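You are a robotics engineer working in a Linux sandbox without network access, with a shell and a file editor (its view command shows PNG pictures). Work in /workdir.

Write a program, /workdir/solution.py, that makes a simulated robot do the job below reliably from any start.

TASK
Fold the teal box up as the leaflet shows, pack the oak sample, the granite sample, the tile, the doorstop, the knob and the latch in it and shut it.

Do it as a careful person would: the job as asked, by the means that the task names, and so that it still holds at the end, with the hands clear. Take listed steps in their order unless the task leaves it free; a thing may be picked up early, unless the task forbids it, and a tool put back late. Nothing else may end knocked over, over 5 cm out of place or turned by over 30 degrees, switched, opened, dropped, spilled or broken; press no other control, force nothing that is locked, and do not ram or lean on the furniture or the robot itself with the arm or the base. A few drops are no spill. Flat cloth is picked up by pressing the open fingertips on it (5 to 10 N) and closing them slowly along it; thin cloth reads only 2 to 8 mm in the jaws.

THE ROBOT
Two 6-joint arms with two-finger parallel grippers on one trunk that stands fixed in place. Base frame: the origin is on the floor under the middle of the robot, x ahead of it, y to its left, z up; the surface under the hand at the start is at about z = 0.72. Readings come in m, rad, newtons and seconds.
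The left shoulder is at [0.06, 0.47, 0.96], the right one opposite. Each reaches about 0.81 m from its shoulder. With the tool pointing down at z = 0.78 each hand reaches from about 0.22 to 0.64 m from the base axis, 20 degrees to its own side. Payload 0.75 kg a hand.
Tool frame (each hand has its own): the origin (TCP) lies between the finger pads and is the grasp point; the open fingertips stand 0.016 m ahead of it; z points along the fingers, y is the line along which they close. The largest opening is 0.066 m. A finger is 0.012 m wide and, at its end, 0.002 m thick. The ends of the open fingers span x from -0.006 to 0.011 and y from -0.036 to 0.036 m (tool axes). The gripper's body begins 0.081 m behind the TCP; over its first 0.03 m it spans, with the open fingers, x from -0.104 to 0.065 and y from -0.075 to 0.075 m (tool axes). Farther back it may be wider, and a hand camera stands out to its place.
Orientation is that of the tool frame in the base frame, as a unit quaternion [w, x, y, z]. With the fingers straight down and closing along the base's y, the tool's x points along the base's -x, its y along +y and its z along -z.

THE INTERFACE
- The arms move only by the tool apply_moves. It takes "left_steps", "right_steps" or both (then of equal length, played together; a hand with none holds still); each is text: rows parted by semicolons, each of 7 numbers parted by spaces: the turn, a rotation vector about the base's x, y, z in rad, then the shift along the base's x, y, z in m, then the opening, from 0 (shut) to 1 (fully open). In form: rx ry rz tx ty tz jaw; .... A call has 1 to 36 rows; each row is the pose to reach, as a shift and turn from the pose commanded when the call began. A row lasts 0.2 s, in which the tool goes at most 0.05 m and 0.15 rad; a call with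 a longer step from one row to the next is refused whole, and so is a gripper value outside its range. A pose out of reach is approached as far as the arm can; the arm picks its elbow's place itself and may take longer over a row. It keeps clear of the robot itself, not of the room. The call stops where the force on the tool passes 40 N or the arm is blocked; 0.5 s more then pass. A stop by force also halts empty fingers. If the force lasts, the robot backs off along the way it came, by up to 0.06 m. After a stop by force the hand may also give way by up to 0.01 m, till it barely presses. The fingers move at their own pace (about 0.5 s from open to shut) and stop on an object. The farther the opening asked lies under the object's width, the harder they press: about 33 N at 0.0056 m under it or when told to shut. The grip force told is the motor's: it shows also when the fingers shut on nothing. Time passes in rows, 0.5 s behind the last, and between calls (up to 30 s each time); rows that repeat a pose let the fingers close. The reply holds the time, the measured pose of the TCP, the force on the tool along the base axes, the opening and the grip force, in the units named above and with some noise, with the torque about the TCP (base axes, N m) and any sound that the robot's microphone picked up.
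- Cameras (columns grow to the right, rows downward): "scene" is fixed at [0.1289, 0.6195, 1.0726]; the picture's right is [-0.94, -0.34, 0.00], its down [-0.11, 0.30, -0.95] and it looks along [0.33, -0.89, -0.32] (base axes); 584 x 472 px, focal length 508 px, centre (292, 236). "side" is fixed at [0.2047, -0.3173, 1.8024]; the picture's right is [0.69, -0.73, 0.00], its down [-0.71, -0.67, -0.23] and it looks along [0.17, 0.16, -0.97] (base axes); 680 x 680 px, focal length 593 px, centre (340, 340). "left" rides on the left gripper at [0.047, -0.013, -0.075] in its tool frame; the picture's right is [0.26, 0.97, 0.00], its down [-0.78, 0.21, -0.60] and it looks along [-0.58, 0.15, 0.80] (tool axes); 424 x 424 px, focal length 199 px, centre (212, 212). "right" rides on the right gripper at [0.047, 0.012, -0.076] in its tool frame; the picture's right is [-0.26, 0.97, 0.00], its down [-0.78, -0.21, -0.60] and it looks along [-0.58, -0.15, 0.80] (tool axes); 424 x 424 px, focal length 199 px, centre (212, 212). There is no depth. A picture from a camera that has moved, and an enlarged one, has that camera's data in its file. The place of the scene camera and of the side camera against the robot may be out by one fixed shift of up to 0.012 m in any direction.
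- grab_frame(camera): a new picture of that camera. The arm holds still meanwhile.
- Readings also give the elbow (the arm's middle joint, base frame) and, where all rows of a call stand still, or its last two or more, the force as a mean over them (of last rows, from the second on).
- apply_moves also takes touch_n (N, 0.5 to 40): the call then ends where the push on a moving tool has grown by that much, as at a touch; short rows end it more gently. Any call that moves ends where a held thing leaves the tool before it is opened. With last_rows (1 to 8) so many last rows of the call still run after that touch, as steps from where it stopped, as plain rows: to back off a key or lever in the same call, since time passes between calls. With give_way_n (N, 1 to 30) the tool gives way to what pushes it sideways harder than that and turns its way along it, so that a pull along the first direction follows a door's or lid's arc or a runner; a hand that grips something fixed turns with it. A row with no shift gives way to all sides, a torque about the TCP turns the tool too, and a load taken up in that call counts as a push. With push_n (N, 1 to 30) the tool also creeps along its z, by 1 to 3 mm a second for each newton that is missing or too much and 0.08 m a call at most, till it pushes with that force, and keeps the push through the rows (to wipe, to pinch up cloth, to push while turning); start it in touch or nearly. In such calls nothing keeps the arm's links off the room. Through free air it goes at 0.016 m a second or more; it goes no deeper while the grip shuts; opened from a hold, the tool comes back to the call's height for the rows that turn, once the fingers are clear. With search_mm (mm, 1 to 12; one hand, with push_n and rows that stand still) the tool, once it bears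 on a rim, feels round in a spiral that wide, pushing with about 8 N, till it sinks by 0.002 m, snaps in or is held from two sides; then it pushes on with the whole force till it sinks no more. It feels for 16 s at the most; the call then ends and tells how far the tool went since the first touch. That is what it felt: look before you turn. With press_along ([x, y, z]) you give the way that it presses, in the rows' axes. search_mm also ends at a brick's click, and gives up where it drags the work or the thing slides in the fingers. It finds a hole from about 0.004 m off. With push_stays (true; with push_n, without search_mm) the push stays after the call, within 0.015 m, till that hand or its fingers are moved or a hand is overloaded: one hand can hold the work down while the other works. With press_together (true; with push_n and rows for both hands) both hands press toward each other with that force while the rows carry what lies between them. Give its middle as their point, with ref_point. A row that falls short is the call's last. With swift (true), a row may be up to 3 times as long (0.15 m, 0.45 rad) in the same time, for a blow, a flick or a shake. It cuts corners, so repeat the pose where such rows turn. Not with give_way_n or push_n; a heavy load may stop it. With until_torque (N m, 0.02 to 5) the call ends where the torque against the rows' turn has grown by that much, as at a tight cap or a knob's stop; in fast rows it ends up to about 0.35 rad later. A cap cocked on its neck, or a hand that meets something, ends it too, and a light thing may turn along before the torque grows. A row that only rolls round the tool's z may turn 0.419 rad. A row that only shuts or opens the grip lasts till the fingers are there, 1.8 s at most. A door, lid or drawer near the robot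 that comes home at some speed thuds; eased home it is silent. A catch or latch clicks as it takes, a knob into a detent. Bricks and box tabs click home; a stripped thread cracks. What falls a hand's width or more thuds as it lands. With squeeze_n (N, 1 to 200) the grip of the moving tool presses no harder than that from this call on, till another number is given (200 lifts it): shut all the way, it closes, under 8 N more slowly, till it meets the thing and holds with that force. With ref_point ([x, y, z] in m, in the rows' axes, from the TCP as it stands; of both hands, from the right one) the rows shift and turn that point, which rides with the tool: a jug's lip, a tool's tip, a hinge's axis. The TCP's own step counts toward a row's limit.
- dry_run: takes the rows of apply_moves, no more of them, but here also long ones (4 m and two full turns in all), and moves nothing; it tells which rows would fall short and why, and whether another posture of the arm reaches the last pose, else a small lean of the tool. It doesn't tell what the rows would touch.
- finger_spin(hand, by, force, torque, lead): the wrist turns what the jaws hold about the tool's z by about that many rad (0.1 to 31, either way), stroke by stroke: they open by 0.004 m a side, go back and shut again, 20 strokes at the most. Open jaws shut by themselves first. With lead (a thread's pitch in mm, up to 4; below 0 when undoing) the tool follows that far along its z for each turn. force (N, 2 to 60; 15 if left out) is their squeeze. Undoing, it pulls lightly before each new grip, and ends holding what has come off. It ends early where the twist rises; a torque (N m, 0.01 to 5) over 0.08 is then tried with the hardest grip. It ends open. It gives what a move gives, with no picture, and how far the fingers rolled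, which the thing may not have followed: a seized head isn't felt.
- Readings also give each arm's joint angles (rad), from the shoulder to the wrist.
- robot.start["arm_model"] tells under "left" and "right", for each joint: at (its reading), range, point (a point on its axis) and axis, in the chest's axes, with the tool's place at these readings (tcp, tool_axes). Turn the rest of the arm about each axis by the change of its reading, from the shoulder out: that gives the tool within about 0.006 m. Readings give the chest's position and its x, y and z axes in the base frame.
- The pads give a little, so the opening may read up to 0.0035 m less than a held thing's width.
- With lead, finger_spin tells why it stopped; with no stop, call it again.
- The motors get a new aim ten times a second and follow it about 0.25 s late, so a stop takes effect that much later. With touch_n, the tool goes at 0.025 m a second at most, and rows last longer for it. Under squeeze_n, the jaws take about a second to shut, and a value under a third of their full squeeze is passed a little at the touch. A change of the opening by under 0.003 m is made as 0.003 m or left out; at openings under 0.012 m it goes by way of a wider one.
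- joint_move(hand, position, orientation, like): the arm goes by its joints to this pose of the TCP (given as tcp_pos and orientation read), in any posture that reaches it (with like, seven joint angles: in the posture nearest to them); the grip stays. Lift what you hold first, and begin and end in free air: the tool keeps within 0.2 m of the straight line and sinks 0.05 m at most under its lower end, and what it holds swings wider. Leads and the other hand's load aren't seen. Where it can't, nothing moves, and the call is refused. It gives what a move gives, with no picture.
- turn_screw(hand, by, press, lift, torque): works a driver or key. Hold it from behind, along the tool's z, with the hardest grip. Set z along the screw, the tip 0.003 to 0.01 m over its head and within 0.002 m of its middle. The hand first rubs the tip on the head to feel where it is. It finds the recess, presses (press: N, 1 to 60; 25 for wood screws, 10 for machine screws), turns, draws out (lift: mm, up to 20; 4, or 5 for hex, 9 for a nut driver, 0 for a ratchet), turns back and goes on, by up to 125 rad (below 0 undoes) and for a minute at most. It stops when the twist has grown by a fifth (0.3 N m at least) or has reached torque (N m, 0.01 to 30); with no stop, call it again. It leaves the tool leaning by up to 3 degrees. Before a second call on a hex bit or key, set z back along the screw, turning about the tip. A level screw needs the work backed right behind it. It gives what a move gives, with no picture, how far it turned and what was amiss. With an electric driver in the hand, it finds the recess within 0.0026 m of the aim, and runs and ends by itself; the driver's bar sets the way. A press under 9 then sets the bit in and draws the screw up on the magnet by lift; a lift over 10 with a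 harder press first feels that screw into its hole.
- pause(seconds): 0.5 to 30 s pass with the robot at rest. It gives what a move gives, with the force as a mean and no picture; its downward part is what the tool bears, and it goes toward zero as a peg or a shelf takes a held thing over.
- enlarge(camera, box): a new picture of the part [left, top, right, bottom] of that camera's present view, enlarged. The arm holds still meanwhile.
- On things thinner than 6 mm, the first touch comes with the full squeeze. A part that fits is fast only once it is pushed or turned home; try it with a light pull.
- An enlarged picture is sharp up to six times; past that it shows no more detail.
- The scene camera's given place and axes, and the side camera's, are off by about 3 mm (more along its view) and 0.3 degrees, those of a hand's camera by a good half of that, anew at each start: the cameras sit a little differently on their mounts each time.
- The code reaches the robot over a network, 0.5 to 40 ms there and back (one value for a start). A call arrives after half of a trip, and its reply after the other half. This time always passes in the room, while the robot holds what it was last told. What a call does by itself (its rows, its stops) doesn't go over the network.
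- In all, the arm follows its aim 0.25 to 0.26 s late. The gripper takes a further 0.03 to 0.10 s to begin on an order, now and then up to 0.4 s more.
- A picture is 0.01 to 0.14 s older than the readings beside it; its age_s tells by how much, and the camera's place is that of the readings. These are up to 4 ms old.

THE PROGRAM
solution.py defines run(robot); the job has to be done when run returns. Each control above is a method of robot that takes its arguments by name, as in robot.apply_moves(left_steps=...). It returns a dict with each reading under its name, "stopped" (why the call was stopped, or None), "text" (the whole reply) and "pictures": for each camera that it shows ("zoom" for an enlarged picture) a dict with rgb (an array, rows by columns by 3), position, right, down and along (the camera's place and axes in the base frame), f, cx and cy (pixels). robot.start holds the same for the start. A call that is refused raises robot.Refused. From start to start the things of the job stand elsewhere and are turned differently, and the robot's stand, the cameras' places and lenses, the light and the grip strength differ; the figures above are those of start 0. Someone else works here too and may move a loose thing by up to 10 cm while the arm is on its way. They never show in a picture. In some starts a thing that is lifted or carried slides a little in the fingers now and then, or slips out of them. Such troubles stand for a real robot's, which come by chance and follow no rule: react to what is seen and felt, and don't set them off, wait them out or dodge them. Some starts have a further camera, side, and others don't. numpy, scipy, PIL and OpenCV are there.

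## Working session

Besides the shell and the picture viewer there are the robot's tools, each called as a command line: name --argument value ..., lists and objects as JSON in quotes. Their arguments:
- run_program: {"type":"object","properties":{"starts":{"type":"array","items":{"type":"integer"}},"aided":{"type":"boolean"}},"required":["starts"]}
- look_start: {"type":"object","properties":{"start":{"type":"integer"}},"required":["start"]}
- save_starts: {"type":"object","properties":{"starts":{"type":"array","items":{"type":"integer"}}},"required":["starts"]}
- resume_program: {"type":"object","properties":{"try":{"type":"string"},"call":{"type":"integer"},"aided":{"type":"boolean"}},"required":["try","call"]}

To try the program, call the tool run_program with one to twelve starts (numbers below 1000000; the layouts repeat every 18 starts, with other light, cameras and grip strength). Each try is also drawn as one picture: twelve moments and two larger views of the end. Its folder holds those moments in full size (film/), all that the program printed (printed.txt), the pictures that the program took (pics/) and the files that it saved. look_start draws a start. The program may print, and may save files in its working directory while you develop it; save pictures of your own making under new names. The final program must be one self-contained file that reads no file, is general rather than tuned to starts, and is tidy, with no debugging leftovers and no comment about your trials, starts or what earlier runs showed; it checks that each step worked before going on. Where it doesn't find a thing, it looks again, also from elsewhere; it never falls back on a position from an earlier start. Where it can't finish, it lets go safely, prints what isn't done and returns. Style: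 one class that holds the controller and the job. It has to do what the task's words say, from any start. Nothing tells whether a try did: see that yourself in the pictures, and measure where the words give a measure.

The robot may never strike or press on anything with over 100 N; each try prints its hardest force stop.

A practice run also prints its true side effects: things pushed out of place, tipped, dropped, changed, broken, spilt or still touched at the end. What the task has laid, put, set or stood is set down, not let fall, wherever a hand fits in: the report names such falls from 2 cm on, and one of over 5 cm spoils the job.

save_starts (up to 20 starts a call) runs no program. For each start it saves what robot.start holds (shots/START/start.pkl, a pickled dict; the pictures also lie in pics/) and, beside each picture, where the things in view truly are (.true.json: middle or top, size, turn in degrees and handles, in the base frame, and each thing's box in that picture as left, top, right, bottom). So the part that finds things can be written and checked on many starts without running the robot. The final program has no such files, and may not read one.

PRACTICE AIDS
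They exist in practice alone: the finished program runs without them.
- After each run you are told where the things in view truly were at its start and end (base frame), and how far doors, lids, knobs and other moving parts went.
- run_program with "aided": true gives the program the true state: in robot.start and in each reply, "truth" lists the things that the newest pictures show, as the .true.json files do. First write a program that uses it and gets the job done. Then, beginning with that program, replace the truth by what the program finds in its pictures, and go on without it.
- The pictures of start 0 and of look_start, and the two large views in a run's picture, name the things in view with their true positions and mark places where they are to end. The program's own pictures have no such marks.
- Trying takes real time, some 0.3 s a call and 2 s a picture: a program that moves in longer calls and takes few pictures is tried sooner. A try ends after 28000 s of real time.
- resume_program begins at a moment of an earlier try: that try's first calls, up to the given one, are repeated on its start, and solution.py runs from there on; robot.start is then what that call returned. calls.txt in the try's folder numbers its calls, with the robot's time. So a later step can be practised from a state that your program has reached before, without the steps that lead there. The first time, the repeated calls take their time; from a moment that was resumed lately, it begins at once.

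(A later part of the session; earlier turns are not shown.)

```bash
cd /workdir/dev; cat p.py s.py r.py dv.py
```

```text
    # ------------------------------------------------------------ packing
    def thing_places(self):
        """Places of all the things, packed or not, in the base frame."""
        return {**self.things, **{name: self.from_box(spot) for name, spot in self.packed.items()}}

    def from_box(self, spots):
        spots = np.asarray(spots, float)
        return np.concatenate([apply(self.box, spots * (1, 1, 0))[..., :2], spots[..., 2:] + self.place[2]], -1)

    def obstacles(self, but):
        """Points along the edges of the box and round the tops of the other things."""
        points = [apply(self.box, rim_points(self.bends, 6))]
        for name, place in self.thing_places().items():
            if name != but:
                kind = KINDS[name]
                points += [apply(on_table(place), along_outline(kind.outline * size, 6, kind.height)) for size in (1, 0.4)]
        return np.concatenate(points)

    def usable(self, hand, grips, width, points):
        """Margins of grips that are come to from above."""
        rooms = self.room(hand, np.stack([shift(z=HOVER) @ grips, grips], 1), ROLLS[:1])
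        for i in np.flatnonzero(rooms > 0):
            rooms[i] = min(rooms[i], 2 * hand_gap(grips[i], width, points) + 6)
        return rooms

    def plan_move(self, name, goals, costs=0.0):
        """The best hand and grip to take a thing to one of these places, where it has to lie free."""
        kind, points = KINDS[name], self.obstacles(name)
        local = np.abs(apply(inverse(on_table(goals)), points)[..., :2])
        apart = np.linalg.norm(local, axis=-1) - kind.radius if kind.round else (local - kind.outline.max(0)).max(-1)
        free = apart.min(1) > 3
        goals, costs = goals[free], (costs - np.minimum(apart.min(1), 12))[free]
        best, plan = -np.inf, None
        for hand, roll, (about, width, skews) in itertools.product(HANDS, ROLLS, kind.grips) if len(goals) else ():
            grips = [shift(kind.hold, 0, 11.5) @ turn('z', about) @ shift(-lean / 9) @ turn('y', lean) @ DOWN @ shift(z=6) @ roll
                     for lean in LEANS]
            askew = shift(kind.hold) @ turn('z', skews) @ shift(-kind.hold)
            starts = on_table(self.things[name]) @ askew
            takes = np.array([self.usable(hand, starts @ grip, min(width + 24, OPEN), points) for grip in grips])
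            takes = np.where(takes > 4, np.minimum(takes, 16), -np.inf) - LEANS[:, None] / 6 \
                - (not kind.round) * np.abs(skews) / 2 - 14 * (about % 180 > 0)
            if takes.max() + 16 - costs.min() <= best:
                continue
            puts = np.array([self.usable(hand, on_table(goals) @ shift(z=CARD) @ grip, width + 6, points) for grip in grips])
            puts = np.where(puts > 4, np.minimum(puts, 16), -np.inf) - costs
            tilts = np.abs(LEANS[:, None] - LEANS)
            scores = takes.max(1)[:, None] + puts.max(1) - np.where(tilts > 20, np.inf, tilts / 2)
            if scores.max() > best:
                best, (i, j) = scores.max(), np.unravel_index(scores.argmax(), scores.shape)
                k = takes[i].argmax()
                plan = SimpleNamespace(name=name, hand=hand, width=width, skew=skews[k], take=askew[k] @ grips[i],
                                       put=grips[j], goal=goals[puts[j].argmax()], score=best)
        return plan

    def plan_packing(self, name):
        """A move to one of the thing's own slots, or to any free spot of the tray once those are blocked."""
        yaws = range(0, 360, 30) if KINDS[name].round else (90, -90)
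        plan = self.plan_move(name, self.from_box([(x, y, yaw) for x, y in KINDS[name].slots for yaw in yaws]))
        if plan is None and self.counted:
            spots = grid_of(range(-66, 67, 12), range(-66, 67, 12), (0, 90, 180, -90))
            plan = self.plan_move(name, self.from_box(spots))
        return plan

    def plan_fetch(self, name):
        """A move to a free spot of the table, from where the left hand can take the thing upright."""
        spots = grid_of(range(280, 521, 40), range(80, 361, 40), range(0, 360, 45))
        spots = spots[self.within_table(spots) > 50]
        far = np.linalg.norm(spots[:, :2] - SHOULDER['left'][:2], axis=1)
        return self.plan_move(name, spots[far < 520], far[far < 520] / 50)

    def move_thing(self, plan):
        """Look at a thing from just over it, take it, and set it down at the plan's goal."""
        name, hand, arm = plan.name, plan.hand, self.arms[plan.hand]
        self.park(HANDS[hand == 'left'])
        up, planned = shift(z=HOVER), self.things[name]
        take = on_table(planned) @ plan.take
        self.approach(hand, [up @ take, take], OPEN, BASE, ROLLS[:1])
        place = self.spot(hand, name)
        if np.abs((place - planned) * (1, 1, 0.7)).max() > 12:
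            raise Slip('the %s lies elsewhere now' % name)
        take = on_table(place) @ plan.take
        arm.jaw = min(plan.width + 22 + abs(plan.skew) / 2, OPEN)
        self.move(hand, shift(z=30) @ take, settle=True, frame=BASE)
        self.move(hand, take, step=15, settle=True, frame=BASE)
        self.grip(hand, plan.width - 5, plan.width + 3, squeeze=25)
        try:
            self.move(hand, up @ take, frame=BASE)
            packing = self.in_tray(plan.goal)
            spot = vec(*apply(inverse(self.box), vec(*plan.goal[:2], TABLE))[:2], plan.goal[2] - self.place[2])
            put = on_table(plan.goal) @ shift(z=CARD * packing) @ plan.put
            self.carry(hand, put)
            if packing:
                self.glance(hand, held=KINDS[name].radius)
                put = on_table(self.from_box(spot)) @ shift(z=CARD) @ plan.put
            self.move(hand, shift(z=25) @ put, step=15, settle=True, frame=BASE)
            self.move(hand, put, step=8, push=3, frame=BASE)
            if arm.width < plan.width - 6:
                raise Slip('the %s has slipped out' % name)
        except Slip:
            if arm.width > plan.width - 6:
                self.put_back(hand, take)
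            raise
        self.jaws(hand, arm.width + 9)
        if packing:
            self.packed[name] = spot
            del self.things[name]
        else:
            self.things[name] = plan.goal
        self.move(hand, up @ put, step=20, push=0, frame=BASE)

    def carry(self, hand, grip):
        self.travel(hand, self.choose_posture(hand, np.array([shift(z=HOVER) @ grip, grip]), ROLLS[:1])[1])

    def put_back(self, hand, take):
        self.rise(hand, HOVER)
        self.carry(hand, take)
        self.move(hand, take, step=12, push=3, frame=BASE)

    def pack(self):
        """Pack one thing; where none can be, bring the tray or a thing to where it can."""
        def best(planner):
            return max(filter(None, map(planner, self.things)), key=lambda plan: plan.score, default=None)

        slots = [facing(shift(x, y, CARD) @ turn('z', 90), 70, 8) @ turn('z', 90) for x in (-48, 48) for y in (-54, 50)]
        plan = best(self.plan_packing)
        if plan is None or plan.score < 25:
            self.make_room([('left', [shift(z=HOVER) @ slot, slot]) for slot in slots])
            plan = best(self.plan_packing) or best(self.plan_fetch)
        if plan is None:
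            self.counted = True
            plan = best(self.plan_packing)
        if plan is None:
            raise Slip('no hand can take the ' + ' or the '.join(self.things))
        self.move_thing(plan)

    # ------------------------------------------------------------ shutting
    def bend_flap(self, name, path, back):
        """Bend a flap of the lid far over, hold it there, and let it come back along a second path."""
        self.make_room([('right', path())])
        frames = self.take_hold(path, 34, 'back', 'lid', name)
        self.grip('right', 1.5, 9)
        self.move('right', frames[2:], twist=7)
        self.wait(25)
        self.move('right', back, twist=7)
        self.jaws('right', 26)
        self.move('right', back[-1] @ shift(z=-45))

    @staticmethod
    def wing_grip(wing, back, angle, lid=-2.0):
        """The hand comes along a wing's hinge from the lid's end."""
        hinge = crease(wing, {'back': back, 'lid': lid})
        way = -np.sign(PANELS[wing].hinge[1, 1])
        return facing(hinge, angle, 26, way * 56) @ turn('y', -way * 85)

    def wing_path(self, wing):
        rest = self.bends[wing]
        first = self.wing_grip(wing, self.bends['back'], rest, self.bends['lid'])
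        first[:3, :3] = self.wing_grip(wing, 28, rest)[:3, :3]
        return [first @ shift(z=-50), first] + [self.wing_grip(wing, 35, angle) for angle in sweep(rest, 166)]

    def bend_wing(self, wing):
        back = [self.wing_grip(wing, 35, angle) for angle in sweep(150, 95)] + [self.wing_grip(wing, 22, 95)]
        self.make_room([('right', path) for path in (*map(self.wing_path, WINGS), self.tuck_path())])
        self.bend_flap(wing, lambda: self.wing_path(wing), back)

    def tuck_path(self):
        rest = max(self.bends['tuck'], 15)
        first, hinge = facing(crease('tuck', self.bends), rest, 20), crease('tuck', {'back': 24})
        return [first @ shift(z=-50), first] + [facing(hinge, angle, 20) for angle in sweep(rest, 126)]

    def bend_tuck(self):
        self.bend_flap('tuck', self.tuck_path, [facing(crease('tuck', {'back': 24}), angle, 20) for angle in sweep(120, 75)])

    @staticmethod
    def on_lid(back, lid, out, angle, off, width=0.0):
        """The hand points from `angle`, with a fingertip `off` the lid's outer face and `out` from its hinge."""
        tip = crease('lid', {'back': back}) @ turn('y', -lid) @ shift(out, 0, -CARD / 2 - off)
        return facing(shift(0, tip[1, 3], tip[2, 3]) @ turn('z', -90), angle, 0, off=-width / 2)

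    def fork_path(self, lid):
        return [self.on_lid(90, max(lid + more, least), out, max(lid + more, least) + lean, off, FORK)
                for more, least, out, lean, off in FORKING]

    def tuck_in(self, path):
        """One finger draws the tuck flap in behind the front wall, while the other presses the lid shut."""
        self.move('right', path[:1], step=10, twist=4)
        self.move('right', path[1:], step=10, twist=4)
        self.move('right', path[-1], push=6)
        self.wait(10)
        self.move('right', shift(z=80) @ path[-1], push=0)

    def swing_lid(self):
        """Push the back wall up and the lid over, so that its wings slide down inside the side walls, and shut it."""
        swing, fork = [self.on_lid(*key, 2) for key in SWINGING], self.fork_path(66)[1:]
        self.make_room([('right', swing + fork)])
        self.approach('right', swing + fork, 0)
        self.glance('right', 'back', 'lid')
        self.move('right', swing[1:], step=15, twist=5)
        self.arms['right'].jaw = FORK
        self.move('right', self.on_lid(90, 66, 182, 66, 1, FORK), step=10)
        self.tuck_in(fork)

    def press_lid(self):
        """Shut a lid that stands ajar."""
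        self.approach('right', self.fork_path(min(self.bends['lid'], 70)), FORK)
        self.glance('right', 'lid', 'tuck')
        self.tuck_in(self.fork_path(min(self.bends['lid'], 70))[1:])

    # ------------------------------------------------------------ the job
    def next_step(self):
        """What is to be done next, with what, and the bends that it should leave; none once the box is shut."""
        bends = self.bends
        if bends['back'] > 70 and bends['lid'] > 40:
            return None if bends['lid'] > 87 else (self.press_lid, (), SHUT)
        flat = [ear for ear in EARS if bends[PANELS[ear].parent] < (70 if bends[ear] < 60 else 50)]
        if flat:
            ear = max(flat, key=lambda name: bends[name] + bends[PANELS[name].parent])
            side = PANELS[ear].parent
            if bends[side] > RAISED:
                return self.stand_side, (side,), {side: 82, ear: bends[ear]}
            if bends[ear] > TIPPED:
                return self.raise_side, (ear,), {side: 24, ear: bends[ear]}
            ear = self.handiest_ear(flat)
            return self.tip_ear, (ear,), {ear: 23}
        if bends['front'] < 75:
            return self.front_step()
        if not self.locked:
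            return self.lock_front, (), LOCKED
        if bends['back'] < 9:
            return self.start_back, (), {'back': 15, 'lid': -2}
        if self.things:
            return self.pack, (), None
        for wing in WINGS:
            if bends[wing] < 79:
                return self.bend_wing, (wing,), {wing: 85, 'back': 21, 'lid': -3, 'tuck': min(bends['tuck'], 74) - 5}
        if bends['tuck'] < 55:
            return self.bend_tuck, (), {'tuck': 74, 'back': 21, 'lid': -3}
        return self.swing_lid, (), SHUT

    def front_step(self):
        bends = self.bends
        if bends['rim'] + bends['inner'] > 35 and bends['front'] > 20:
            return self.roll_in, (), LOCKED
        if bends['front'] > 33:
            return self.curl_rim, (), {'front': 43, 'rim': 52}
        if bends['front'] > RAISED:
            return self.raise_front, (), {'front': 47, 'rim': 0, 'front ear+': 88, 'front ear-': 88}
        for mark in '-+':
            ears = tuple(ear for ear in EARS if ear[-1] == mark and bends[ear] < 75)
            if ears:
                return self.turn_ears, ears, {'side' + mark: 82, **dict.fromkeys(ears, 89)}
        return self.start_front, (), {'front': 25, 'front ear-': 88, 'side-': 82}

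    def perform(self, action, arguments, bends):
        """Do one step and look at what came of it."""
        try:
            action(*arguments)
            if bends or not self.things:
                self.survey(bends)
            return
        except (Slip, self.robot.Refused) as trouble:
            print('%s did not work: %s' % (action.__name__.replace('_', ' '), trouble))
        for _ in range(3):
            with contextlib.suppress(Slip, self.robot.Refused):
                self.let_go()
                self.survey(bends)
                if action == self.pack:
                    self.look_for_things()
                return
        raise Stuck('the hands do not get to where they can see the box')

    def work(self):
        tries = collections.Counter()
        try:
            self.get_ready()
            while step := self.next_step():
                task = step[0].__name__.replace('_', ' '), step[1], len(self.packed)
                tries[task] += 1
                if tries[task] > 4:
                    raise Stuck('%s keeps failing' % task[0])
                self.perform(*step)
            print('The box is folded, packed and shut.')
        except (Stuck, Slip, self.robot.Refused) as trouble:
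            left = [name for name in KINDS if name not in self.packed]
            print('Not done (%s): the box is %s; not packed: %s.' % (
                trouble, 'not shut' if self.locked else 'neither folded up nor shut', ', '.join(left) or 'nothing'))
            self.let_go()
        for hand in HANDS:
            with contextlib.suppress(Slip, self.robot.Refused):
                self.park(hand)


def run(robot):
    BoxPacker(robot).work()


import pickle,base64,zlib,time,traceback,builtins
np.set_printoptions(precision=1, suppress=True, linewidth=200)
TN={'front wall':'front','wall top':'rim','inner wall':'inner','back wall':'back','lid':'lid','lid flap':'tuck'}
for a_,m_ in(('left','+'),('right','-')): TN.update({a_+' side':'side'+m_,a_+' front ear':'front ear'+m_,a_+' back ear':'back ear'+m_,a_+' lid wing':'wing'+m_})
def short(n): return n.replace('front e','fe').replace('back e','be').replace('ar','').replace('side','s').replace('wing','w')
def S(a,k=0): return ' '.join(('%.'+str(k)+'f')%x for x in np.ravel(a)).replace('-0 ','0 ')
FULL=open('full.txt','w')
def log(*a): builtins.print(*a,file=FULL,flush=True)
def print(*a): builtins.print(*a); log(*a)
class Counting:
    def __init__(s,r,n): s.r=r; s.n=n; s.start=r.start; s.Refused=r.Refused
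    def __getattr__(s,k):
        def f(**kw):
            out=getattr(s.r,k)(**kw); s.n+=1; return out
        return f
class Dev(BoxPacker):
    tb=None; rec=[]; stop_at=None; line=''
    def read(s,r):
        super().read(r)
        if s.tb is None: s.tb={}; s.shown={}; s.tbox=None; s.tt={}
        for t in r.get('truth',[]) or []:
            if 'now' in t: s.tb[TN[t['name'][9:]]]=t['now']
            elif t['name']=='teal box': s.tbox=t
            elif t['name'] in KINDS: s.tt[t['name']]=t
        for l in r.get('text','').split('\n'):
            if l.startswith('heard'): log('   !',l[:100]); s.line+=' <'+l[7:30]+'>'
        if r.get('stopped'): log('   STOP',r['stopped'])
        if 'out of reach' in r.get('text',''): log('   REACH',[l[:200] for l in r['text'].split('\n') if 'reach' in l],{h:S(a.q,2)+' want '+S(a.want,2) for h,a in s.arms.items()})
        s.t=r.get('t',0); s.F={h:r.get(h+'_force',(0,0,0)) for h in HANDS}
        return r
    def tplace(s): t=s.tbox; return vec(t['centre'][0]*1e3,t['centre'][1]*1e3,t['yaw']%360-180) if t else s.place
    def tthing(s,n): t=s.tt[n]; return vec(t['centre'][0]*1e3,t['centre'][1]*1e3,t.get('yaw',0))
    def changed(s):
        ch={short(n):v for n,v in s.tb.items() if abs(v-s.shown.get(n,0))>1.5}; s.shown.update({n:v for n,v in s.tb.items() if short(n) in ch})
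        return ' '.join('%s %.0f'%x for x in ch.items())
    def wrong(s,k=4): return ' '.join('%s %.0f/%.0f'%(short(n),s.bends[n],v) for n,v in s.tb.items() if abs(v-s.bends[n])>k)
    def note(s,text,hand):
        a=s.arms[hand]; B=inverse(s.box); e=(B@s.hand(hand)-B@s.aim(hand))[:3,3]; d=B[:3,:3]@np.r_[(s.tplace()-s.place)[:2],0]
        log(f"    {s.robot.n} {hand[0]} {text} w{a.width:.1f} e[{S(e)}] F[{S(B[:3,:3]@s.F[hand])}] box[{S([d[0],d[1],s.tplace()[2]-s.place[2],s.tbox['tilt'] if s.tbox else 0])}]",s.changed())
    def move(s,hand,*a,**k):
        try: super().move(hand,*a,**k)
        finally: s.note('move',hand)
    def jaws(s,hand,width,*a,**k):
        w=super().jaws(hand,width,*a,**k); s.note('jaws %d'%width,hand)
        if width==0: s.line+=' w%.1f'%w
        return w
    def wait(s,t): super().wait(t); s.note('wait','right')
    def view(s,hand,part=None):
        v=super().view(hand,part); s.rec.append(dict(n=s.robot.n,hand=hand,q=v.q,zoom=part is not None,state=s.state(),tb=dict(s.tb),tplace=s.tplace(),tt={n:s.tthing(n) for n in s.tt},by=traceback.extract_stack()[-2].name)); return v
    def glance(s,hand,*names,**k):
        p=s.place.copy()
        try: super().glance(hand,*names,**k)
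        finally: log('   %d glance by[%s] err[%s]'%(s.robot.n,S(s.place-p,1),S(s.place-s.tplace(),1)),s.wrong(2.5))
    def spot(s,hand,name):
        p=s.things[name].copy(); r=super().spot(hand,name)
        e=r-s.tthing(name) if name in s.tt else r*0; e[2]=(e[2]+90)%180-90
        log('   %d spot %s by[%s] err[%s]'%(s.robot.n,name,S(r-p,1),S(e,1))); s.line+=' %s:%s[%s]'%(name[:4],hand[0],S(e[:2 if KINDS[name].round else 3])); return r
    def survey(s,expected=None):
        p=s.place.copy(); MATCH.clear(); s.rec.append(dict(survey=expected,state=s.state()))
        try: super().survey(expected)
        finally:
            e=s.place-s.tplace(); log('   %d survey at[%s] by[%s] err[%s] agree[%s]'%(s.robot.n,S(s.place),S(s.place-p),S(e,1),S(MATCH,2)),s.wrong(2.5))
            if np.abs(e).max()>3 or s.wrong(7) or len(MATCH)>2: s.line+=' (%d err[%s] %s a[%s])'%(s.robot.n,S(e),s.wrong(7),S(MATCH,2))
    def slide(s,p):
        super().slide(p); s.line+=' >[%s]'%S(s.place)
    def look_for_things(s,*a):
        try: return super().look_for_things(*a)
        finally:
            out=[]
            for n,p in s.things.items():
                e=p-s.tthing(n) if n in s.tt else p*0; e[2]=(e[2]+90)%180-90; out.append('%s[%s]'%(n[:4],S(e[:2 if KINDS[n].round else 3])))
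            s.line+=' things '+' '.join(out)
    def get_ready(s):
        if STATE:
            s.__dict__.update(pickle.loads(zlib.decompress(base64.b64decode(STATE)))); s.robot.n=s.calls; s.rec=[]; return
        super().get_ready()
        print(s.robot.n,'ready [%s] err[%s] leaflet[%s]'%(S(s.place),S(s.place-s.tplace(),1),S(s.leaflet[:2,3])),s.line)
    def perform(s,action,args,bends):
        s.calls=s.robot.n; s.line=''; before=dict(s.tb or s.bends); est=dict(s.bends)
        keep={k:v for k,v in s.__dict__.items() if k not in('robot','rec')}
        open('state_%d.txt'%s.calls,'wb').write(base64.b64encode(zlib.compress(pickle.dumps(keep))))
        name=action.__name__+' '+','.join(map(short,args))
        if s.stop_at and action.__name__ in s.stop_at: raise SystemExit
        log('==',s.calls,name)
        try: super().perform(action,args,bends)
        finally:
            now=s.tb or s.bends
            print(s.calls,name+s.line,'|',' '.join('%s %.0f'%(short(n),v) for n,v in now.items() if abs(v-before.get(n,0))>3))
MATCH=[]; match0=match
def match(*a):
    r=match0(*a); MATCH.append(r.agreement); return r
def run(robot):
    b=Dev(Counting(robot,0)); b.stop_at=STOP
    try: b.work()
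    except SystemExit: pass
    finally:
        pickle.dump(dict(rec=b.rec,fingers={h:getattr(a,'fingers',None) for h,a in b.arms.items()}),open('log.pkl','wb'))
        print('END calls',b.robot.n,'t %.0f cpu %.0f'%(b.t,time.process_time()),{n[:4]:S(apply(inverse(on_table(b.tplace())),vec(*b.tthing(n)[:2],b.tt[n]['centre'][2]*1e3))) for n in b.tt if n in b.packed})
```

```bash
cd /workdir/dev; ./mk dev
```

```text
(no output)
```

run_program --starts '[6,3,12]' --aided true

```text
start 6: the program ran to its end; ended at 1163 s after 619 calls; force stops 0; side effects: none; picture: runs/056_start6/film.png
truly, at the start (base frame, m): teal box middle [0.447, -0.156, 0.721], turned -170.0 degrees; oak sample middle [0.268, 0.173, 0.729], turned -67.0 degrees; teal box inside top [0.447, -0.158, 0.723], turned -170.0 degrees; granite sample middle [0.565, 0.218, 0.729], turned -100.0 degrees; tile middle [0.437, 0.289, 0.729], turned 39.0 degrees; doorstop middle [0.36, 0.123, 0.731], turned -65.0 degrees; knob middle [0.588, 0.107, 0.731], turned -72.0 degrees; latch middle [0.464, 0.148, 0.73], turned 172.0 degrees; teal box right front ear middle [0.306, -0.051, 0.721], turned to -0.0 degrees (shut 90.0, open 0.0); teal box right side middle [0.327, -0.177, 0.721], turned to 0.0 degrees (shut 90.0, open 0.0); teal box front wall middle [0.425, -0.032, 0.721], turned to -0.0 degrees (shut 90.0, open 0.0); teal box wall top middle [0.421, -0.004, 0.721], turned to -0.0 degrees (shut 90.0, open 0.0); teal box inner wall middle [0.416, 0.023, 0.721], turned to 0.0 degrees (shut 90.0, open 0.0); teal box right back ear middle [0.349, -0.301, 0.721], turned to 0.0 degrees (shut 90.0, open 0.0); teal box back wall middle [0.468, -0.281, 0.721], turned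 to -0.0 degrees (shut 90.0, open 0.0); teal box left front ear middle [0.544, -0.01, 0.721], turned to -0.0 degrees (shut 90.0, open 0.0)
truly, at the end (base frame, m): teal box middle [0.337, -0.12, 0.721], turned 172.0 degrees; oak sample middle [0.268, 0.173, 0.729], turned -67.0 degrees; teal box inside top [0.337, -0.122, 0.723], turned 172.0 degrees; granite sample middle [0.294, -0.066, 0.732], turned -99.0 degrees; tile middle [0.392, -0.077, 0.732], turned -95.0 degrees; doorstop middle [0.38, -0.19, 0.734], turned -131.0 degrees; knob middle [0.588, 0.107, 0.731], turned -72.0 degrees; latch middle [0.47, 0.156, 0.73], turned 175.0 degrees; teal box lid flap middle [0.286, -0.474, 0.779], turned to 0.0 degrees (shut 90.0, open 0.0); teal box lid middle [0.302, -0.361, 0.755], turned to -3.5 degrees (shut 90.0, open 0.0); teal box left lid wing middle [0.412, -0.38, 0.755], turned to 0.2 degrees (shut 90.0, open 0.0); teal box right lid wing middle [0.191, -0.348, 0.755], turned to 0.3 degrees (shut 90.0, open 0.0); teal box back wall middle [0.319, -0.244, 0.728], turned to 15.5 degrees (shut 90.0, open 0.0); teal box left back ear middle [0.392, -0.228, 0.746], turned to 89.9 degrees (shut 90.0, open 0.0); teal box right back ear middle [0.255, -0.207, 0.746], turned to 90.3 degrees (shut 90.0, open 0.0); teal box left side middle [0.433, -0.134, 0.746], turned to 89.0 degrees (shut 90.0, open 0.0)
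truly, parts that move: teal box right front ear turns from 90 (shut) to 0 (open) degrees: -0 at the start, -6.9 to 158 on the way, 89.6 at the end; teal box right side turns from 90 (shut) to 0 (open) degrees: 0 at the start, -0.1 to 138.9 on the way, 89.1 at the end; teal box front wall turns from 90 (shut) to 0 (open) degrees: -0 at the start, -2.6 to 90.5 on the way, 89.4 at the end; teal box wall top turns from 90 (shut) to 0 (open) degrees: -0 at the start, -0.2 to 99.2 on the way, 88.4 at the end; teal box inner wall turns from 90 (shut) to 0 (open) degrees: 0 at the start, -0.4 to 107.5 on the way, 90.8 at the end; teal box right back ear turns from 90 (shut) to 0 (open) degrees: 0 at the start, -6.8 to 159.1 on the way, 90.3 at the end; teal box back wall turns from 90 (shut) to 0 (open) degrees: -0 at the start, -0.7 to 15.8 on the way, 15.5 at the end; teal box left front ear turns from 90 (shut) to 0 (open) degrees: -0 at the start, -6.8 to 158.5 on the way, 89.6 at the end
_ear be+ w56.4 (114 err[-3 6 1]  a[0.99 0.99]) | be+ 21
114 raise_side be+ w42.4 >[410 -300 -16] (130 err[-2 6 1]  a[0.98 0.98]) | be+ 17 s+ 27
130 stand_side s+ w3.5 (147 err[-2 5 1]  a[0.98 0.98]) | be+ 1 s+ 82
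147 turn_ears fe-,be- w1.9 >[400 -220 0] (164 err[-3 5 0]  a[0.99 0.99]) w1.9 w1.9 (201 err[-2 5 0]  a[0.98 0.98]) | fe- 90 be- 90
201 turn_ears fe+,be+ w1.9 >[380 -240 0] (217 err[-1 5 1]  a[0.99 0.99]) w1.9 w1.9 (253 err[-1 5 0]  a[0.99 0.99]) | fe+ 90 be+ 90
253 start_front  w1.9 (269 err[-3 2 1]  a[1.00 1.00]) | front 25
269 raise_front  w1.9 >[360 -300 8] (285 err[-2 4 1]  a[0.99 0.99]) w3.8 (301 err[-2 5 1]  a[0.98 0.98]) | front 48
301 curl_rim  w2.2 (317 err[-2 3 1]  a[0.98 0.98]) | front 38 rim 56
317 roll_in  w1.9 >[340 -120 -8] (334 err[-3 2 1]  a[0.96 0.96]) w8.1 | s- 89 front 90 rim 80 inner 100 s+ 89
366 lock_front  <click, click> w8.4 (388 err[-5 1 1] rim 81/90 inner 98/90 a[0.99 0.99]) | rim 90 inner 90
388 start_back  w8.4 (402 err[-4 2 1] rim 81/88 inner 98/91 a[0.94 0.94]) | back 16
402 pack  gran:l[-4 2 1] w41.3 | lid -4
pack did not work: the right hand holds 0.0 mm
422 pack  door:r[-5 6] w0.0 (438 err[-5 2 0] rim 81/88 inner 98/91 a[0.98 0.98]) things oak [-3 4 2] tile[-8 3 1] door[-2 4] knob[-2 5] latc[-3 4 1] | 
pack did not work: stopped in row 3 (right hand): the held thing left the tool; the commanded pose is now the measured one
445 pack  door:r[-6 -1] w41.8 (466 err[-5 4 0] rim 81/88 inner 98/91 a[0.99 0.99]) things oak [-3 4 2] tile[-8 2 1] door[-1 3] knob[-2 5] latc[-3 4 1] | 
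473 pack  door:r[-6 1] w42.1 | 
490 pack  tile:l[-5 1 1] w41.3 | 
pack did not work: the box is not where it was
511 pack  latc:l[-2 1 1] w19.2 (534 err[-4 4 0] rim 81/88 inner 98/91 a[0.96 0.96]) things oak [-3 5 3] knob[-2 6] latc[-2 4 1] | 
pack did not work: the box is not where it was
541 pack  latc:l[-2 2 0] w19.2 (559 err[-4 5 0] rim 81/88 inner 98/91 a[0.96 0.96]) things oak [-2 4 2] knob[-1 6] latc[-3 5 1] | 
pack did not work: the box is not where it was
566 pack  latc:l[-2 2 2] w19.2 (584 err[-4 6 0] rim 81/88 inner 98/91 a[0.95 0.95]) things oak [-3 5 2] knob[-1 5] latc[-2 5 0] | 
pack did not work: the box is not where it was
591 pack  latc:l[-2 2 1] w19.2 (611 err[-3 5 0] rim 81/88 inner 98/91 a[0.95 0.95]) things oak [-3 4 2] knob[-1 6] latc[-3 4 1] | 
Not done (pack keeps failing): the box is not shut; not packed: oak sample, knob, latch.
END calls 619 t 1163 cpu 80 {'gran': '-50 47 12', 'tile': '48 50 12', 'door': '52 -63 14'}

start 3: the program ran to its end; ended at 1010 s after 522 calls; force stops 0; side effects: none; picture: runs/056_start3/film.png
truly, at the start (base frame, m): teal box middle [0.367, -0.092, 0.721], turned -158.0 degrees; oak sample middle [0.277, 0.293, 0.729], turned 31.0 degrees; teal box inside top [0.368, -0.094, 0.723], turned -158.0 degrees; granite sample middle [0.437, 0.394, 0.729], turned -49.0 degrees; tile middle [0.593, 0.184, 0.729], turned 82.0 degrees; doorstop middle [0.347, 0.387, 0.731], turned 165.0 degrees; knob middle [0.327, 0.209, 0.731], turned -171.0 degrees; latch middle [0.418, 0.268, 0.73], turned 136.0 degrees; teal box front wall middle [0.319, 0.024, 0.721], turned to -0.0 degrees (shut 90.0, open 0.0); teal box wall top middle [0.308, 0.05, 0.721], turned to -0.0 degrees (shut 90.0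, open 0.0); teal box right front ear middle [0.207, -0.021, 0.721], turned to -0.0 degrees (shut 90.0, open 0.0); teal box inner wall middle [0.298, 0.075, 0.721], turned to 0.0 degrees (shut 90.0, open 0.0); teal box right side middle [0.255, -0.139, 0.721], turned to 0.0 degrees (shut 90.0, open 0.0); teal box left front ear middle [0.43, 0.072, 0.721], turned to -0.0 degrees (shut 90.0, open 0.0); teal box left side middle [0.479, -0.046, 0.721], turned to 0.0 degrees (shut 90.0, open 0.0); teal box back wall middle [0.415, -0.209, 0.721], turned to -0.0 degrees (shut 90.0, open 0.0)
truly, at the end (base frame, m): teal box middle [0.332, -0.106, 0.722], turned 178.0 degrees; oak sample middle [0.277, 0.293, 0.729], turned 31.0 degrees; teal box inside top [0.332, -0.107, 0.723], turned 178.0 degrees; granite sample middle [0.437, 0.394, 0.729], turned -49.0 degrees; tile middle [0.593, 0.184, 0.729], turned 82.0 degrees; doorstop middle [0.347, 0.387, 0.731], turned 165.0 degrees; knob middle [0.327, 0.209, 0.731], turned -171.0 degrees; latch middle [0.418, 0.268, 0.73], turned 136.0 degrees; teal box lid flap middle [0.32, -0.469, 0.722], turned to 0.0 degrees (shut 90.0, open 0.0); teal box lid middle [0.324, -0.353, 0.722], turned to -0.0 degrees (shut 90.0, open 0.0); teal box right lid wing middle [0.212, -0.352, 0.722], turned to 0.2 degrees (shut 90.0, open 0.0); teal box left lid wing middle [0.435, -0.36, 0.722], turned to 0.1 degrees (shut 90.0, open 0.0); teal box right back ear middle [0.258, -0.201, 0.748], turned to 89.8 degrees (shut 90.0, open 0.0); teal box back wall middle [0.328, -0.232, 0.722], turned to 0.0 degrees (shut 90.0, open 0.0); teal box left back ear middle [0.4, -0.206, 0.748], turned to 90.0 degrees (shut 90.0, open 0.0); teal box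 right side middle [0.233, -0.102, 0.746], turned to 85.0 degrees (shut 90.0, open 0.0)
truly, parts that move: teal box front wall turns from 90 (shut) to 0 (open) degrees: -0 at the start, -3.2 to 90.9 on the way, 52.3 at the end; teal box wall top turns from 90 (shut) to 0 (open) degrees: -0 at the start, -0.2 to 98.6 on the way, 53.8 at the end; teal box right front ear turns from 90 (shut) to 0 (open) degrees: -0 at the start, -4.6 to 157.7 on the way, 87.5 at the end; teal box inner wall turns from 90 (shut) to 0 (open) degrees: 0 at the start, 0 to 109.2 on the way, 60.9 at the end; teal box right side turns from 90 (shut) to 0 (open) degrees: 0 at the start, -0.2 to 137.6 on the way, 85 at the end; teal box left front ear turns from 90 (shut) to 0 (open) degrees: -0 at the start, -6.5 to 157.7 on the way, 87.8 at the end; teal box left side turns from 90 (shut) to 0 (open) degrees: 0 at the start, -0.1 to 138.8 on the way, 84.9 at the end; teal box back wall turns from 90 (shut) to 0 (open) degrees: -0 at the start, -0.7 to 0.3 on the way, 0 at the end
42 ready [358 -93 22] err[-8.6 -1.2 0.3] leaflet[630 -7]  things oak [-6 -1 3] gran[-7 1 1] tile[-12 -2 9] door[-6 -1] knob[-7 -2] latc[-7 0 1]
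42 tip_ear be- w48.8 (59 err[-9 -2 0]  a[0.99 0.99]) | be- 21
59 raise_side be- w42.4 >[450 -200 0] (78 err[-10 -2 0]  a[0.99 0.99]) | s- 28
78 stand_side s- w9.5 (95 err[-9 -2 -0]  a[1.00 1.00]) | s- 82 be- 4
95 tip_ear be+ w1.9 >[420 -240 0] (112 err[-10 -1 -0]  a[1.00 1.00]) w51.7 (130 err[-10 -1 -0]  a[1.00 1.00]) | be+ 20
130 raise_side be+ w42.4 >[380 -260 -8] (147 err[-9 -1 -0]  a[1.00 1.00]) | s+ 27
147 stand_side s+ w14.3 (164 err[-10 -1 -1]  a[0.99 0.99]) | s+ 83 be+ 2
164 turn_ears fe-,be- w1.9 >[400 -220 0] (180 err[-9 -2 -0]  a[0.99 0.99]) w1.9 w1.9 (214 err[-10 -2 -0]  a[0.99 0.99]) | fe- 91 be- 90
214 turn_ears fe+,be+ w1.9 >[380 -240 0] (230 err[-9 -1 0]  a[0.98 0.98]) w1.9 w1.9 (265 err[-10 -1 0]  a[0.99 0.99]) | fe+ 89 be+ 90
265 start_front  w1.9 (279 err[-10 -1 -0]  a[0.99 0.99]) | front 25 fe- 82
279 raise_front  w1.9 >[350 -300 8] (293 err[-10 -1 -0]  a[0.99 0.99]) w5.1 (308 err[-10 -1 -0]  a[0.97 0.98]) | front 48 fe- 89
308 curl_rim  w2.2 (324 err[-10 -1 -1]  a[0.98 0.95]) | front 42 rim 53
324 roll_in  w2.1 >[340 -120 -8] (339 err[-10 -2 -0]  a[0.98 0.98]) w22.9 (367 err[-9 -2 0] rim 74/57 inner 21/36 a[0.99 0.99]) | front 52 rim 57 inner 36
367 roll_in  w11.8 (394 err[-9 -2 0] rim 81/70 inner 98/106 a[0.98 0.99]) | front 90 rim 70 inner 106 s- 88 s+ 88
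394 lock_front  w8.4 (415 err[-9 -2 0] rim 81/70 inner 98/108 a[0.99 0.99]) | 
415 lock_front  w8.4 (439 err[-8 -2 -0] rim 68/54 inner 51/60 a[0.98 0.98]) | front 52 rim 54 inner 60 s- 85 s+ 85
439 roll_in  w13.3 (467 err[-9 -2 -0] rim 78/53 inner 42/61 a[0.98 0.98]) | 
467 roll_in  w11.7 (496 err[-9 -2 0] rim 81/70 inner 98/106 a[0.99 0.99]) | front 90 rim 70 inner 106 s- 88 s+ 88
496 lock_front  w8.4 (520 err[-8 -1 -0] rim 75/54 inner 45/61 a[0.99 0.99]) | front 52 rim 54 inner 61 s- 85 s+ 85
Not done (roll in keeps failing): the box is neither folded up nor shut; not packed: oak sample, granite sample, tile, doorstop, knob, latch.
END calls 522 t 1010 cpu 97 {}

start 12: the program ran to its end; ended at 805 s after 385 calls; force stops 1, the hardest at 40 N; side effects: none; picture: runs/056_start12/film.png
truly, at the start (base frame, m): teal box middle [0.439, -0.276, 0.721], turned 171.0 degrees; oak sample middle [0.517, -0.016, 0.729], turned 8.0 degrees; teal box inside top [0.439, -0.278, 0.723], turned 171.0 degrees; granite sample middle [0.381, 0.088, 0.729], turned 100.0 degrees; tile middle [0.59, 0.135, 0.729], turned 67.0 degrees; doorstop middle [0.272, 0.023, 0.731], turned -35.0 degrees; knob middle [0.4, 0.258, 0.731], turned 57.0 degrees; latch middle [0.299, 0.174, 0.73], turned 3.0 degrees; teal box right side middle [0.32, -0.257, 0.721], turned to 0.0 degrees (shut 90.0, open 0.0); teal box right front ear middle [0.341, -0.131, 0.721], turned to -0.0 degrees (shut 90.0, open 0.0); teal box front wall middle [0.46, -0.151, 0.721], turned to -0.0 degrees (shut 90.0, open 0.0); teal box wall top middle [0.464, -0.124, 0.721], turned to -0.0 degrees (shut 90.0, open 0.0); teal box inner wall middle [0.469, -0.097, 0.721], turned to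 0.0 degrees (shut 90.0, open 0.0); teal box right back ear middle [0.3, -0.381, 0.721], turned to 0.0 degrees (shut 90.0, open 0.0); teal box back wall middle [0.419, -0.401, 0.721], turned to -0.0 degrees (shut 90.0, open 0.0); teal box left side middle [0.559, -0.296, 0.721], turned to 0.0 degrees (shut 90.0, open 0.0)
truly, at the end (base frame, m): teal box middle [0.3, -0.167, 0.722], turned 179.0 degrees; oak sample middle [0.517, -0.016, 0.729], turned 8.0 degrees; teal box inside top [0.3, -0.169, 0.723], turned 179.0 degrees; granite sample middle [0.381, 0.088, 0.729], turned 100.0 degrees; tile middle [0.59, 0.135, 0.729], turned 67.0 degrees; doorstop middle [0.272, 0.023, 0.731], turned -35.0 degrees; knob middle [0.4, 0.258, 0.731], turned 57.0 degrees; latch middle [0.299, 0.174, 0.73], turned 3.0 degrees; teal box lid middle [0.297, -0.415, 0.722], turned to -0.0 degrees (shut 90.0, open 0.0); teal box right back ear middle [0.218, -0.264, 0.755], turned to 90.0 degrees (shut 90.0, open 0.0); teal box right lid wing middle [0.185, -0.416, 0.722], turned to 0.2 degrees (shut 90.0, open 0.0); teal box lid flap middle [0.295, -0.531, 0.722], turned to 0.0 degrees (shut 90.0, open 0.0); teal box left back ear middle [0.371, -0.266, 0.749], turned to 90.2 degrees (shut 90.0, open 0.0); teal box left lid wing middle [0.408, -0.419, 0.722], turned to 0.1 degrees (shut 90.0, open 0.0); teal box back wall middle [0.298, -0.294, 0.722], turned to 0.0 degrees (shut 90.0, open 0.0); teal box right side middle [0.194, -0.166, 0.744], turned to 66.5 degrees (shut 90.0, open 0.0)
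truly, parts that move: teal box right side turns from 90 (shut) to 0 (open) degrees: 0 at the start, -0.1 to 138 on the way, 66.5 at the end; teal box right front ear turns from 90 (shut) to 0 (open) degrees: -0 at the start, -5.4 to 158.7 on the way, 87.4 at the end; teal box front wall turns from 90 (shut) to 0 (open) degrees: -0 at the start, -1 to 78.5 on the way, 33.3 at the end; teal box wall top turns from 90 (shut) to 0 (open) degrees: -0 at the start, -0.2 to 113.7 on the way, 57.3 at the end; teal box inner wall turns from 90 (shut) to 0 (open) degrees: 0 at the start, 0 to 5.5 on the way, 1.2 at the end; teal box right back ear turns from 90 (shut) to 0 (open) degrees: 0 at the start, -5.4 to 158.6 on the way, 90 at the end; teal box back wall turns from 90 (shut) to 0 (open) degrees: -0 at the start, -1.4 to 0.4 on the way, 0 at the end; teal box left side turns from 90 (shut) to 0 (open) degrees: 0 at the start, -0.1 to 139.3 on the way, 82.7 at the end
45 ready [451 -268 -8] err[12.0 8.1 0.6] leaflet[652 -230]  things oak [7 9 3] gran[6 5 1] tile[-3 11 11] door[6 3] knob[2 6] latc[5 6 0]
45 tip_ear fe- w58.5 (63 err[11 7 1]  a[0.99 0.99]) | fe- 21
63 raise_side fe- w42.5 >[450 -320 0] (79 err[11 7 1]  a[0.98 0.98]) | s- 28
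79 stand_side s- w11.8 (94 err[11 8 1]  a[0.99 0.99]) | s- 82 fe- 3
94 tip_ear fe+ w57.7 (112 err[12 7 1]  a[0.98 0.98]) | fe+ 19
112 raise_side fe+ w42.5 >[400 -340 -8] (129 err[11 7 1]  a[0.98 0.98]) | s+ 27
129 stand_side s+ w4.4 (146 err[12 6 1]  a[0.98 0.98]) | s+ 82 fe+ 0
146 turn_ears fe-,be- w1.9 >[410 -260 8] (162 err[10 7 1]  a[0.99 0.99]) w1.9 w1.9 (199 err[10 7 1]  a[0.99 0.99]) | fe- 90 be- 90
199 turn_ears fe+,be+ w1.9 w1.9 (237 err[11 6 1]  a[0.99 0.99]) | fe+ 89 be+ 90
237 start_front  w1.9 (253 err[11 7 1]  a[0.99 0.99]) | fe- 86 front 25
253 raise_front  w1.9 >[400 -300 16] (269 err[11 8 1]  a[0.99 0.99]) w5.6 (286 err[11 7 1]  a[0.99 0.99]) | front 38 rim 6
286 curl_rim  w2.2 (302 err[12 7 1]  a[0.97 0.97]) | front 32 rim 57
roll in did not work: a pose was out of reach
302 roll_in  w1.9 (315 err[9 6 1] s- 67/53 rim 31/57 inner 32/1 a[0.22 0.17 1.00]) | s- 53
roll in did not work: the box is not where it was
315 roll_in  w1.9 >[310 -160 0] (336 err[11 5 1] rim 30/57 inner 32/1 a[0.85 0.85 0.85 0.84 0.96 0.96]) (353 err[10 4 1] rim 38/57 inner 23/1 a[0.97 0.96]) | s- 66
roll in did not work: the box is not where it was
353 roll_in  (370 err[9 5 1] rim 42/57 inner 18/1 a[0.97 0.97]) | 
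roll in did not work: stopped in row 3 (right hand): the force on the tool passed its limit at 40 N (the readings are from after the stop); the commanded pose is now the measured one
370 roll_in  (382 err[9 5 1] rim 45/57 inner 15/1 a[0.97 0.96]) | 
Not done (roll in keeps failing): the box is neither folded up nor shut; not packed: oak sample, granite sample, tile, doorstop, knob, latch.
END calls 385 t 805 cpu 87 {}
```

```bash
cd /workdir/dev; cat fl; ./fl 056_start3 324 394 200
```

```text
#!/bin/bash
# fl [run] from to : lines of full.txt between two step call numbers (or step names)
R=$(ls -d /workdir/runs/$1* | tail -1); sed -n "/== .*$2/,/== .*$3/p" $R/full.txt | cut -c1-${4:-170} | sed 's/^ *//'
== 324 roll_in 
327 glance by[2.1 0.3 -0.1] err[-7.5 -1.1 -0.6] be- 93/90 be+ 94/90
328 r move w25.6 e[0 0 1] F[1 0 2] box[8 0 1 0] 
329 r jaws 0 w2.1 e[0 0 0] F[2 0 7] box[9 0 1 0] 
330 r move w1.9 e[0 0 0] F[3 1 8] box[9 0 1 0] 
331 r move w1.9 e[-1 0 -1] F[-6 -4 2] box[22 181 -14 0] 
332 r move w1.9 e[0 1 0] F[-3 -4 4] box[9 2 1 0] 
333 r jaws 22 w22.1 e[0 1 -1] F[-4 -5 1] box[9 2 1 0] 
334 r move w22.1 e[1 0 0] F[0 1 -4] box[9 2 1 0] 
339 survey at[339 -121 -7] by[-1 -1 1] err[-10.1 -1.9 -0.5] agree[0.98 0.98] be- 93/90 be+ 94/90
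343 r move w0.0 e[1 1 -0] F[2 2 -4] box[10 3 0 0] 
344 r move w0.0 e[0 1 1] F[-3 -8 21] box[10 3 0 0] 
347 glance by[0.8 0.6 0.0] err[-9.3 -1.3 -0.4] be- 93/90 be+ 94/90
348 l move w49.6 e[3 2 -0] F[-4 4 3] box[9 3 0 0] front 71 rim 62
349 l move w49.9 e[3 2 -1] F[-5 6 4] box[9 3 0 0] front 85 rim 55
350 l move w47.3 e[4 -1 3] F[-4 5 4] box[9 3 0 0] front 90 rim 65 fe- 99 inner 6 fe+ 98
351 l move w46.8 e[4 3 1] F[-6 8 7] box[9 3 0 0] rim 86 inner 11 s- 90 s+ 89
352 l move w43.9 e[4 1 3] F[-4 5 9] box[9 3 0 0] rim 93 fe- 96 inner 26 s- 92 fe+ 96 s+ 92
353 l move w39.4 e[1 0 -2] F[-5 5 6] box[9 3 0 0] rim 99 fe- 93 inner 40 fe+ 93
354 l move w29.3 e[-1 -1 -0] F[-4 5 5] box[9 3 0 0] inner 55
355 l move w23.8 e[-1 -3 -1] F[-5 5 0] box[9 3 0 0] fe- 90 inner 62 fe+ 90
356 l move w23.2 e[-6 -5 -5] F[-5 4 -4] box[7 5 1 0] rim 95 inner 64
357 l move w23.1 e[-5 -6 4] F[0 -3 27] box[7 5 1 0] 
358 l jaws 0 w22.9 e[-5 -6 4] F[-1 0 26] box[7 5 1 0] 
359 l jaws 30 w31.0 e[-7 -4 -4] F[1 -4 19] box[7 6 1 0] rim 94 inner 67
360 l move w30.0 e[0 -1 3] F[1 -1 -4] box[4 10 2 0] front 52 rim 57 inner 36 s+ 83
361 r move w0.0 e[-2 1 -2] F[0 -1 -3] box[3 8 2 0] 
367 survey at[335 -115 -5] by[-5 5 3] err[-8.8 -2.4 0.1] agree[0.99 0.99] front 49/52 rim 74/57 inner 21/36 be- 93/90 be+ 94/90
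324 roll_in  w2.1 >[340 -120 -8] (339 err[-10 -2 -0]  a[0.98 0.98]) w22.9 (367 err[-9 -2 0] rim 74/57 inner 21/36 a[0.99 0.99]) | front 52 rim 57 inner 36
== 367 roll_in 
370 r move w0.0 e[0 0 -0] F[-2 -2 2] box[9 3 0 0] s- 82
371 r move w0.0 e[0 0 0] F[-3 -6 23] box[9 3 0 0] 
374 glance by[0.3 0.0 -0.2] err[-8.5 -2.4 -0.1] front 48/52 rim 71/57 inner 21/36 be- 93/90 be+ 94/90
375 l move w49.9 e[2 1 -0] F[-4 3 3] box[8 3 0 0] front 54
376 l move w50.3 e[3 2 -1] F[-4 7 3] box[8 3 0 0] front 85 rim 55 fe- 93
377 l move w47.5 e[4 3 -2] F[-3 6 3] box[8 3 0 0] front 80 rim 57
378 l move w47.7 e[4 1 1] F[-4 5 6] box[8 3 0 0] front 90 fe- 107 inner 44 fe+ 100 s+ 86
379 l move w43.9 e[0 2 -4] F[-5 6 3] box[8 3 0 0] front 87 rim 81 fe- 89 inner 52 fe+ 89 s+ 88
380 l move w39.1 e[-1 1 -4] F[-4 6 4] box[8 3 0 0] rim 86 inner 58
381 l move w30.4 e[-2 0 -4] F[-4 6 3] box[8 3 0 0] rim 91 inner 65
382 l move w23.7 e[-3 -2 -5] F[-4 5 -4] box[8 4 1 0] front 89 inner 70
383 l move w15.8 e[-5 -1 -7] F[-3 2 -6] box[7 5 1 0] rim 74 inner 97
384 l move w15.8 e[-6 -2 -3] F[3 -5 18] box[7 5 1 0] 
385 l jaws 0 w11.8 e[-5 -1 -4] F[2 -5 23] box[7 5 1 0] rim 70 inner 106
386 l jaws 30 w27.1 e[-5 7 -4] F[-4 8 29] box[7 5 1 0] 
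387 l move w29.8 e[1 0 0] F[1 -1 -3] box[7 5 1 0] 
388 r move w0.0 e[-3 0 -1] F[2 1 -4] box[5 3 1 0] 
394 survey at[332 -115 -4] by[-4 0 1] err[-9.0 -2.5 0.2] agree[0.98 0.99] rim 81/70 inner 98/106 be- 93/90 be+ 95/90
367 roll_in  w11.8 (394 err[-9 -2 0] rim 81/70 inner 98/106 a[0.98 0.99]) | front 90 rim 70 inner 106 s- 88 s+ 88
== 394 lock_front 
```

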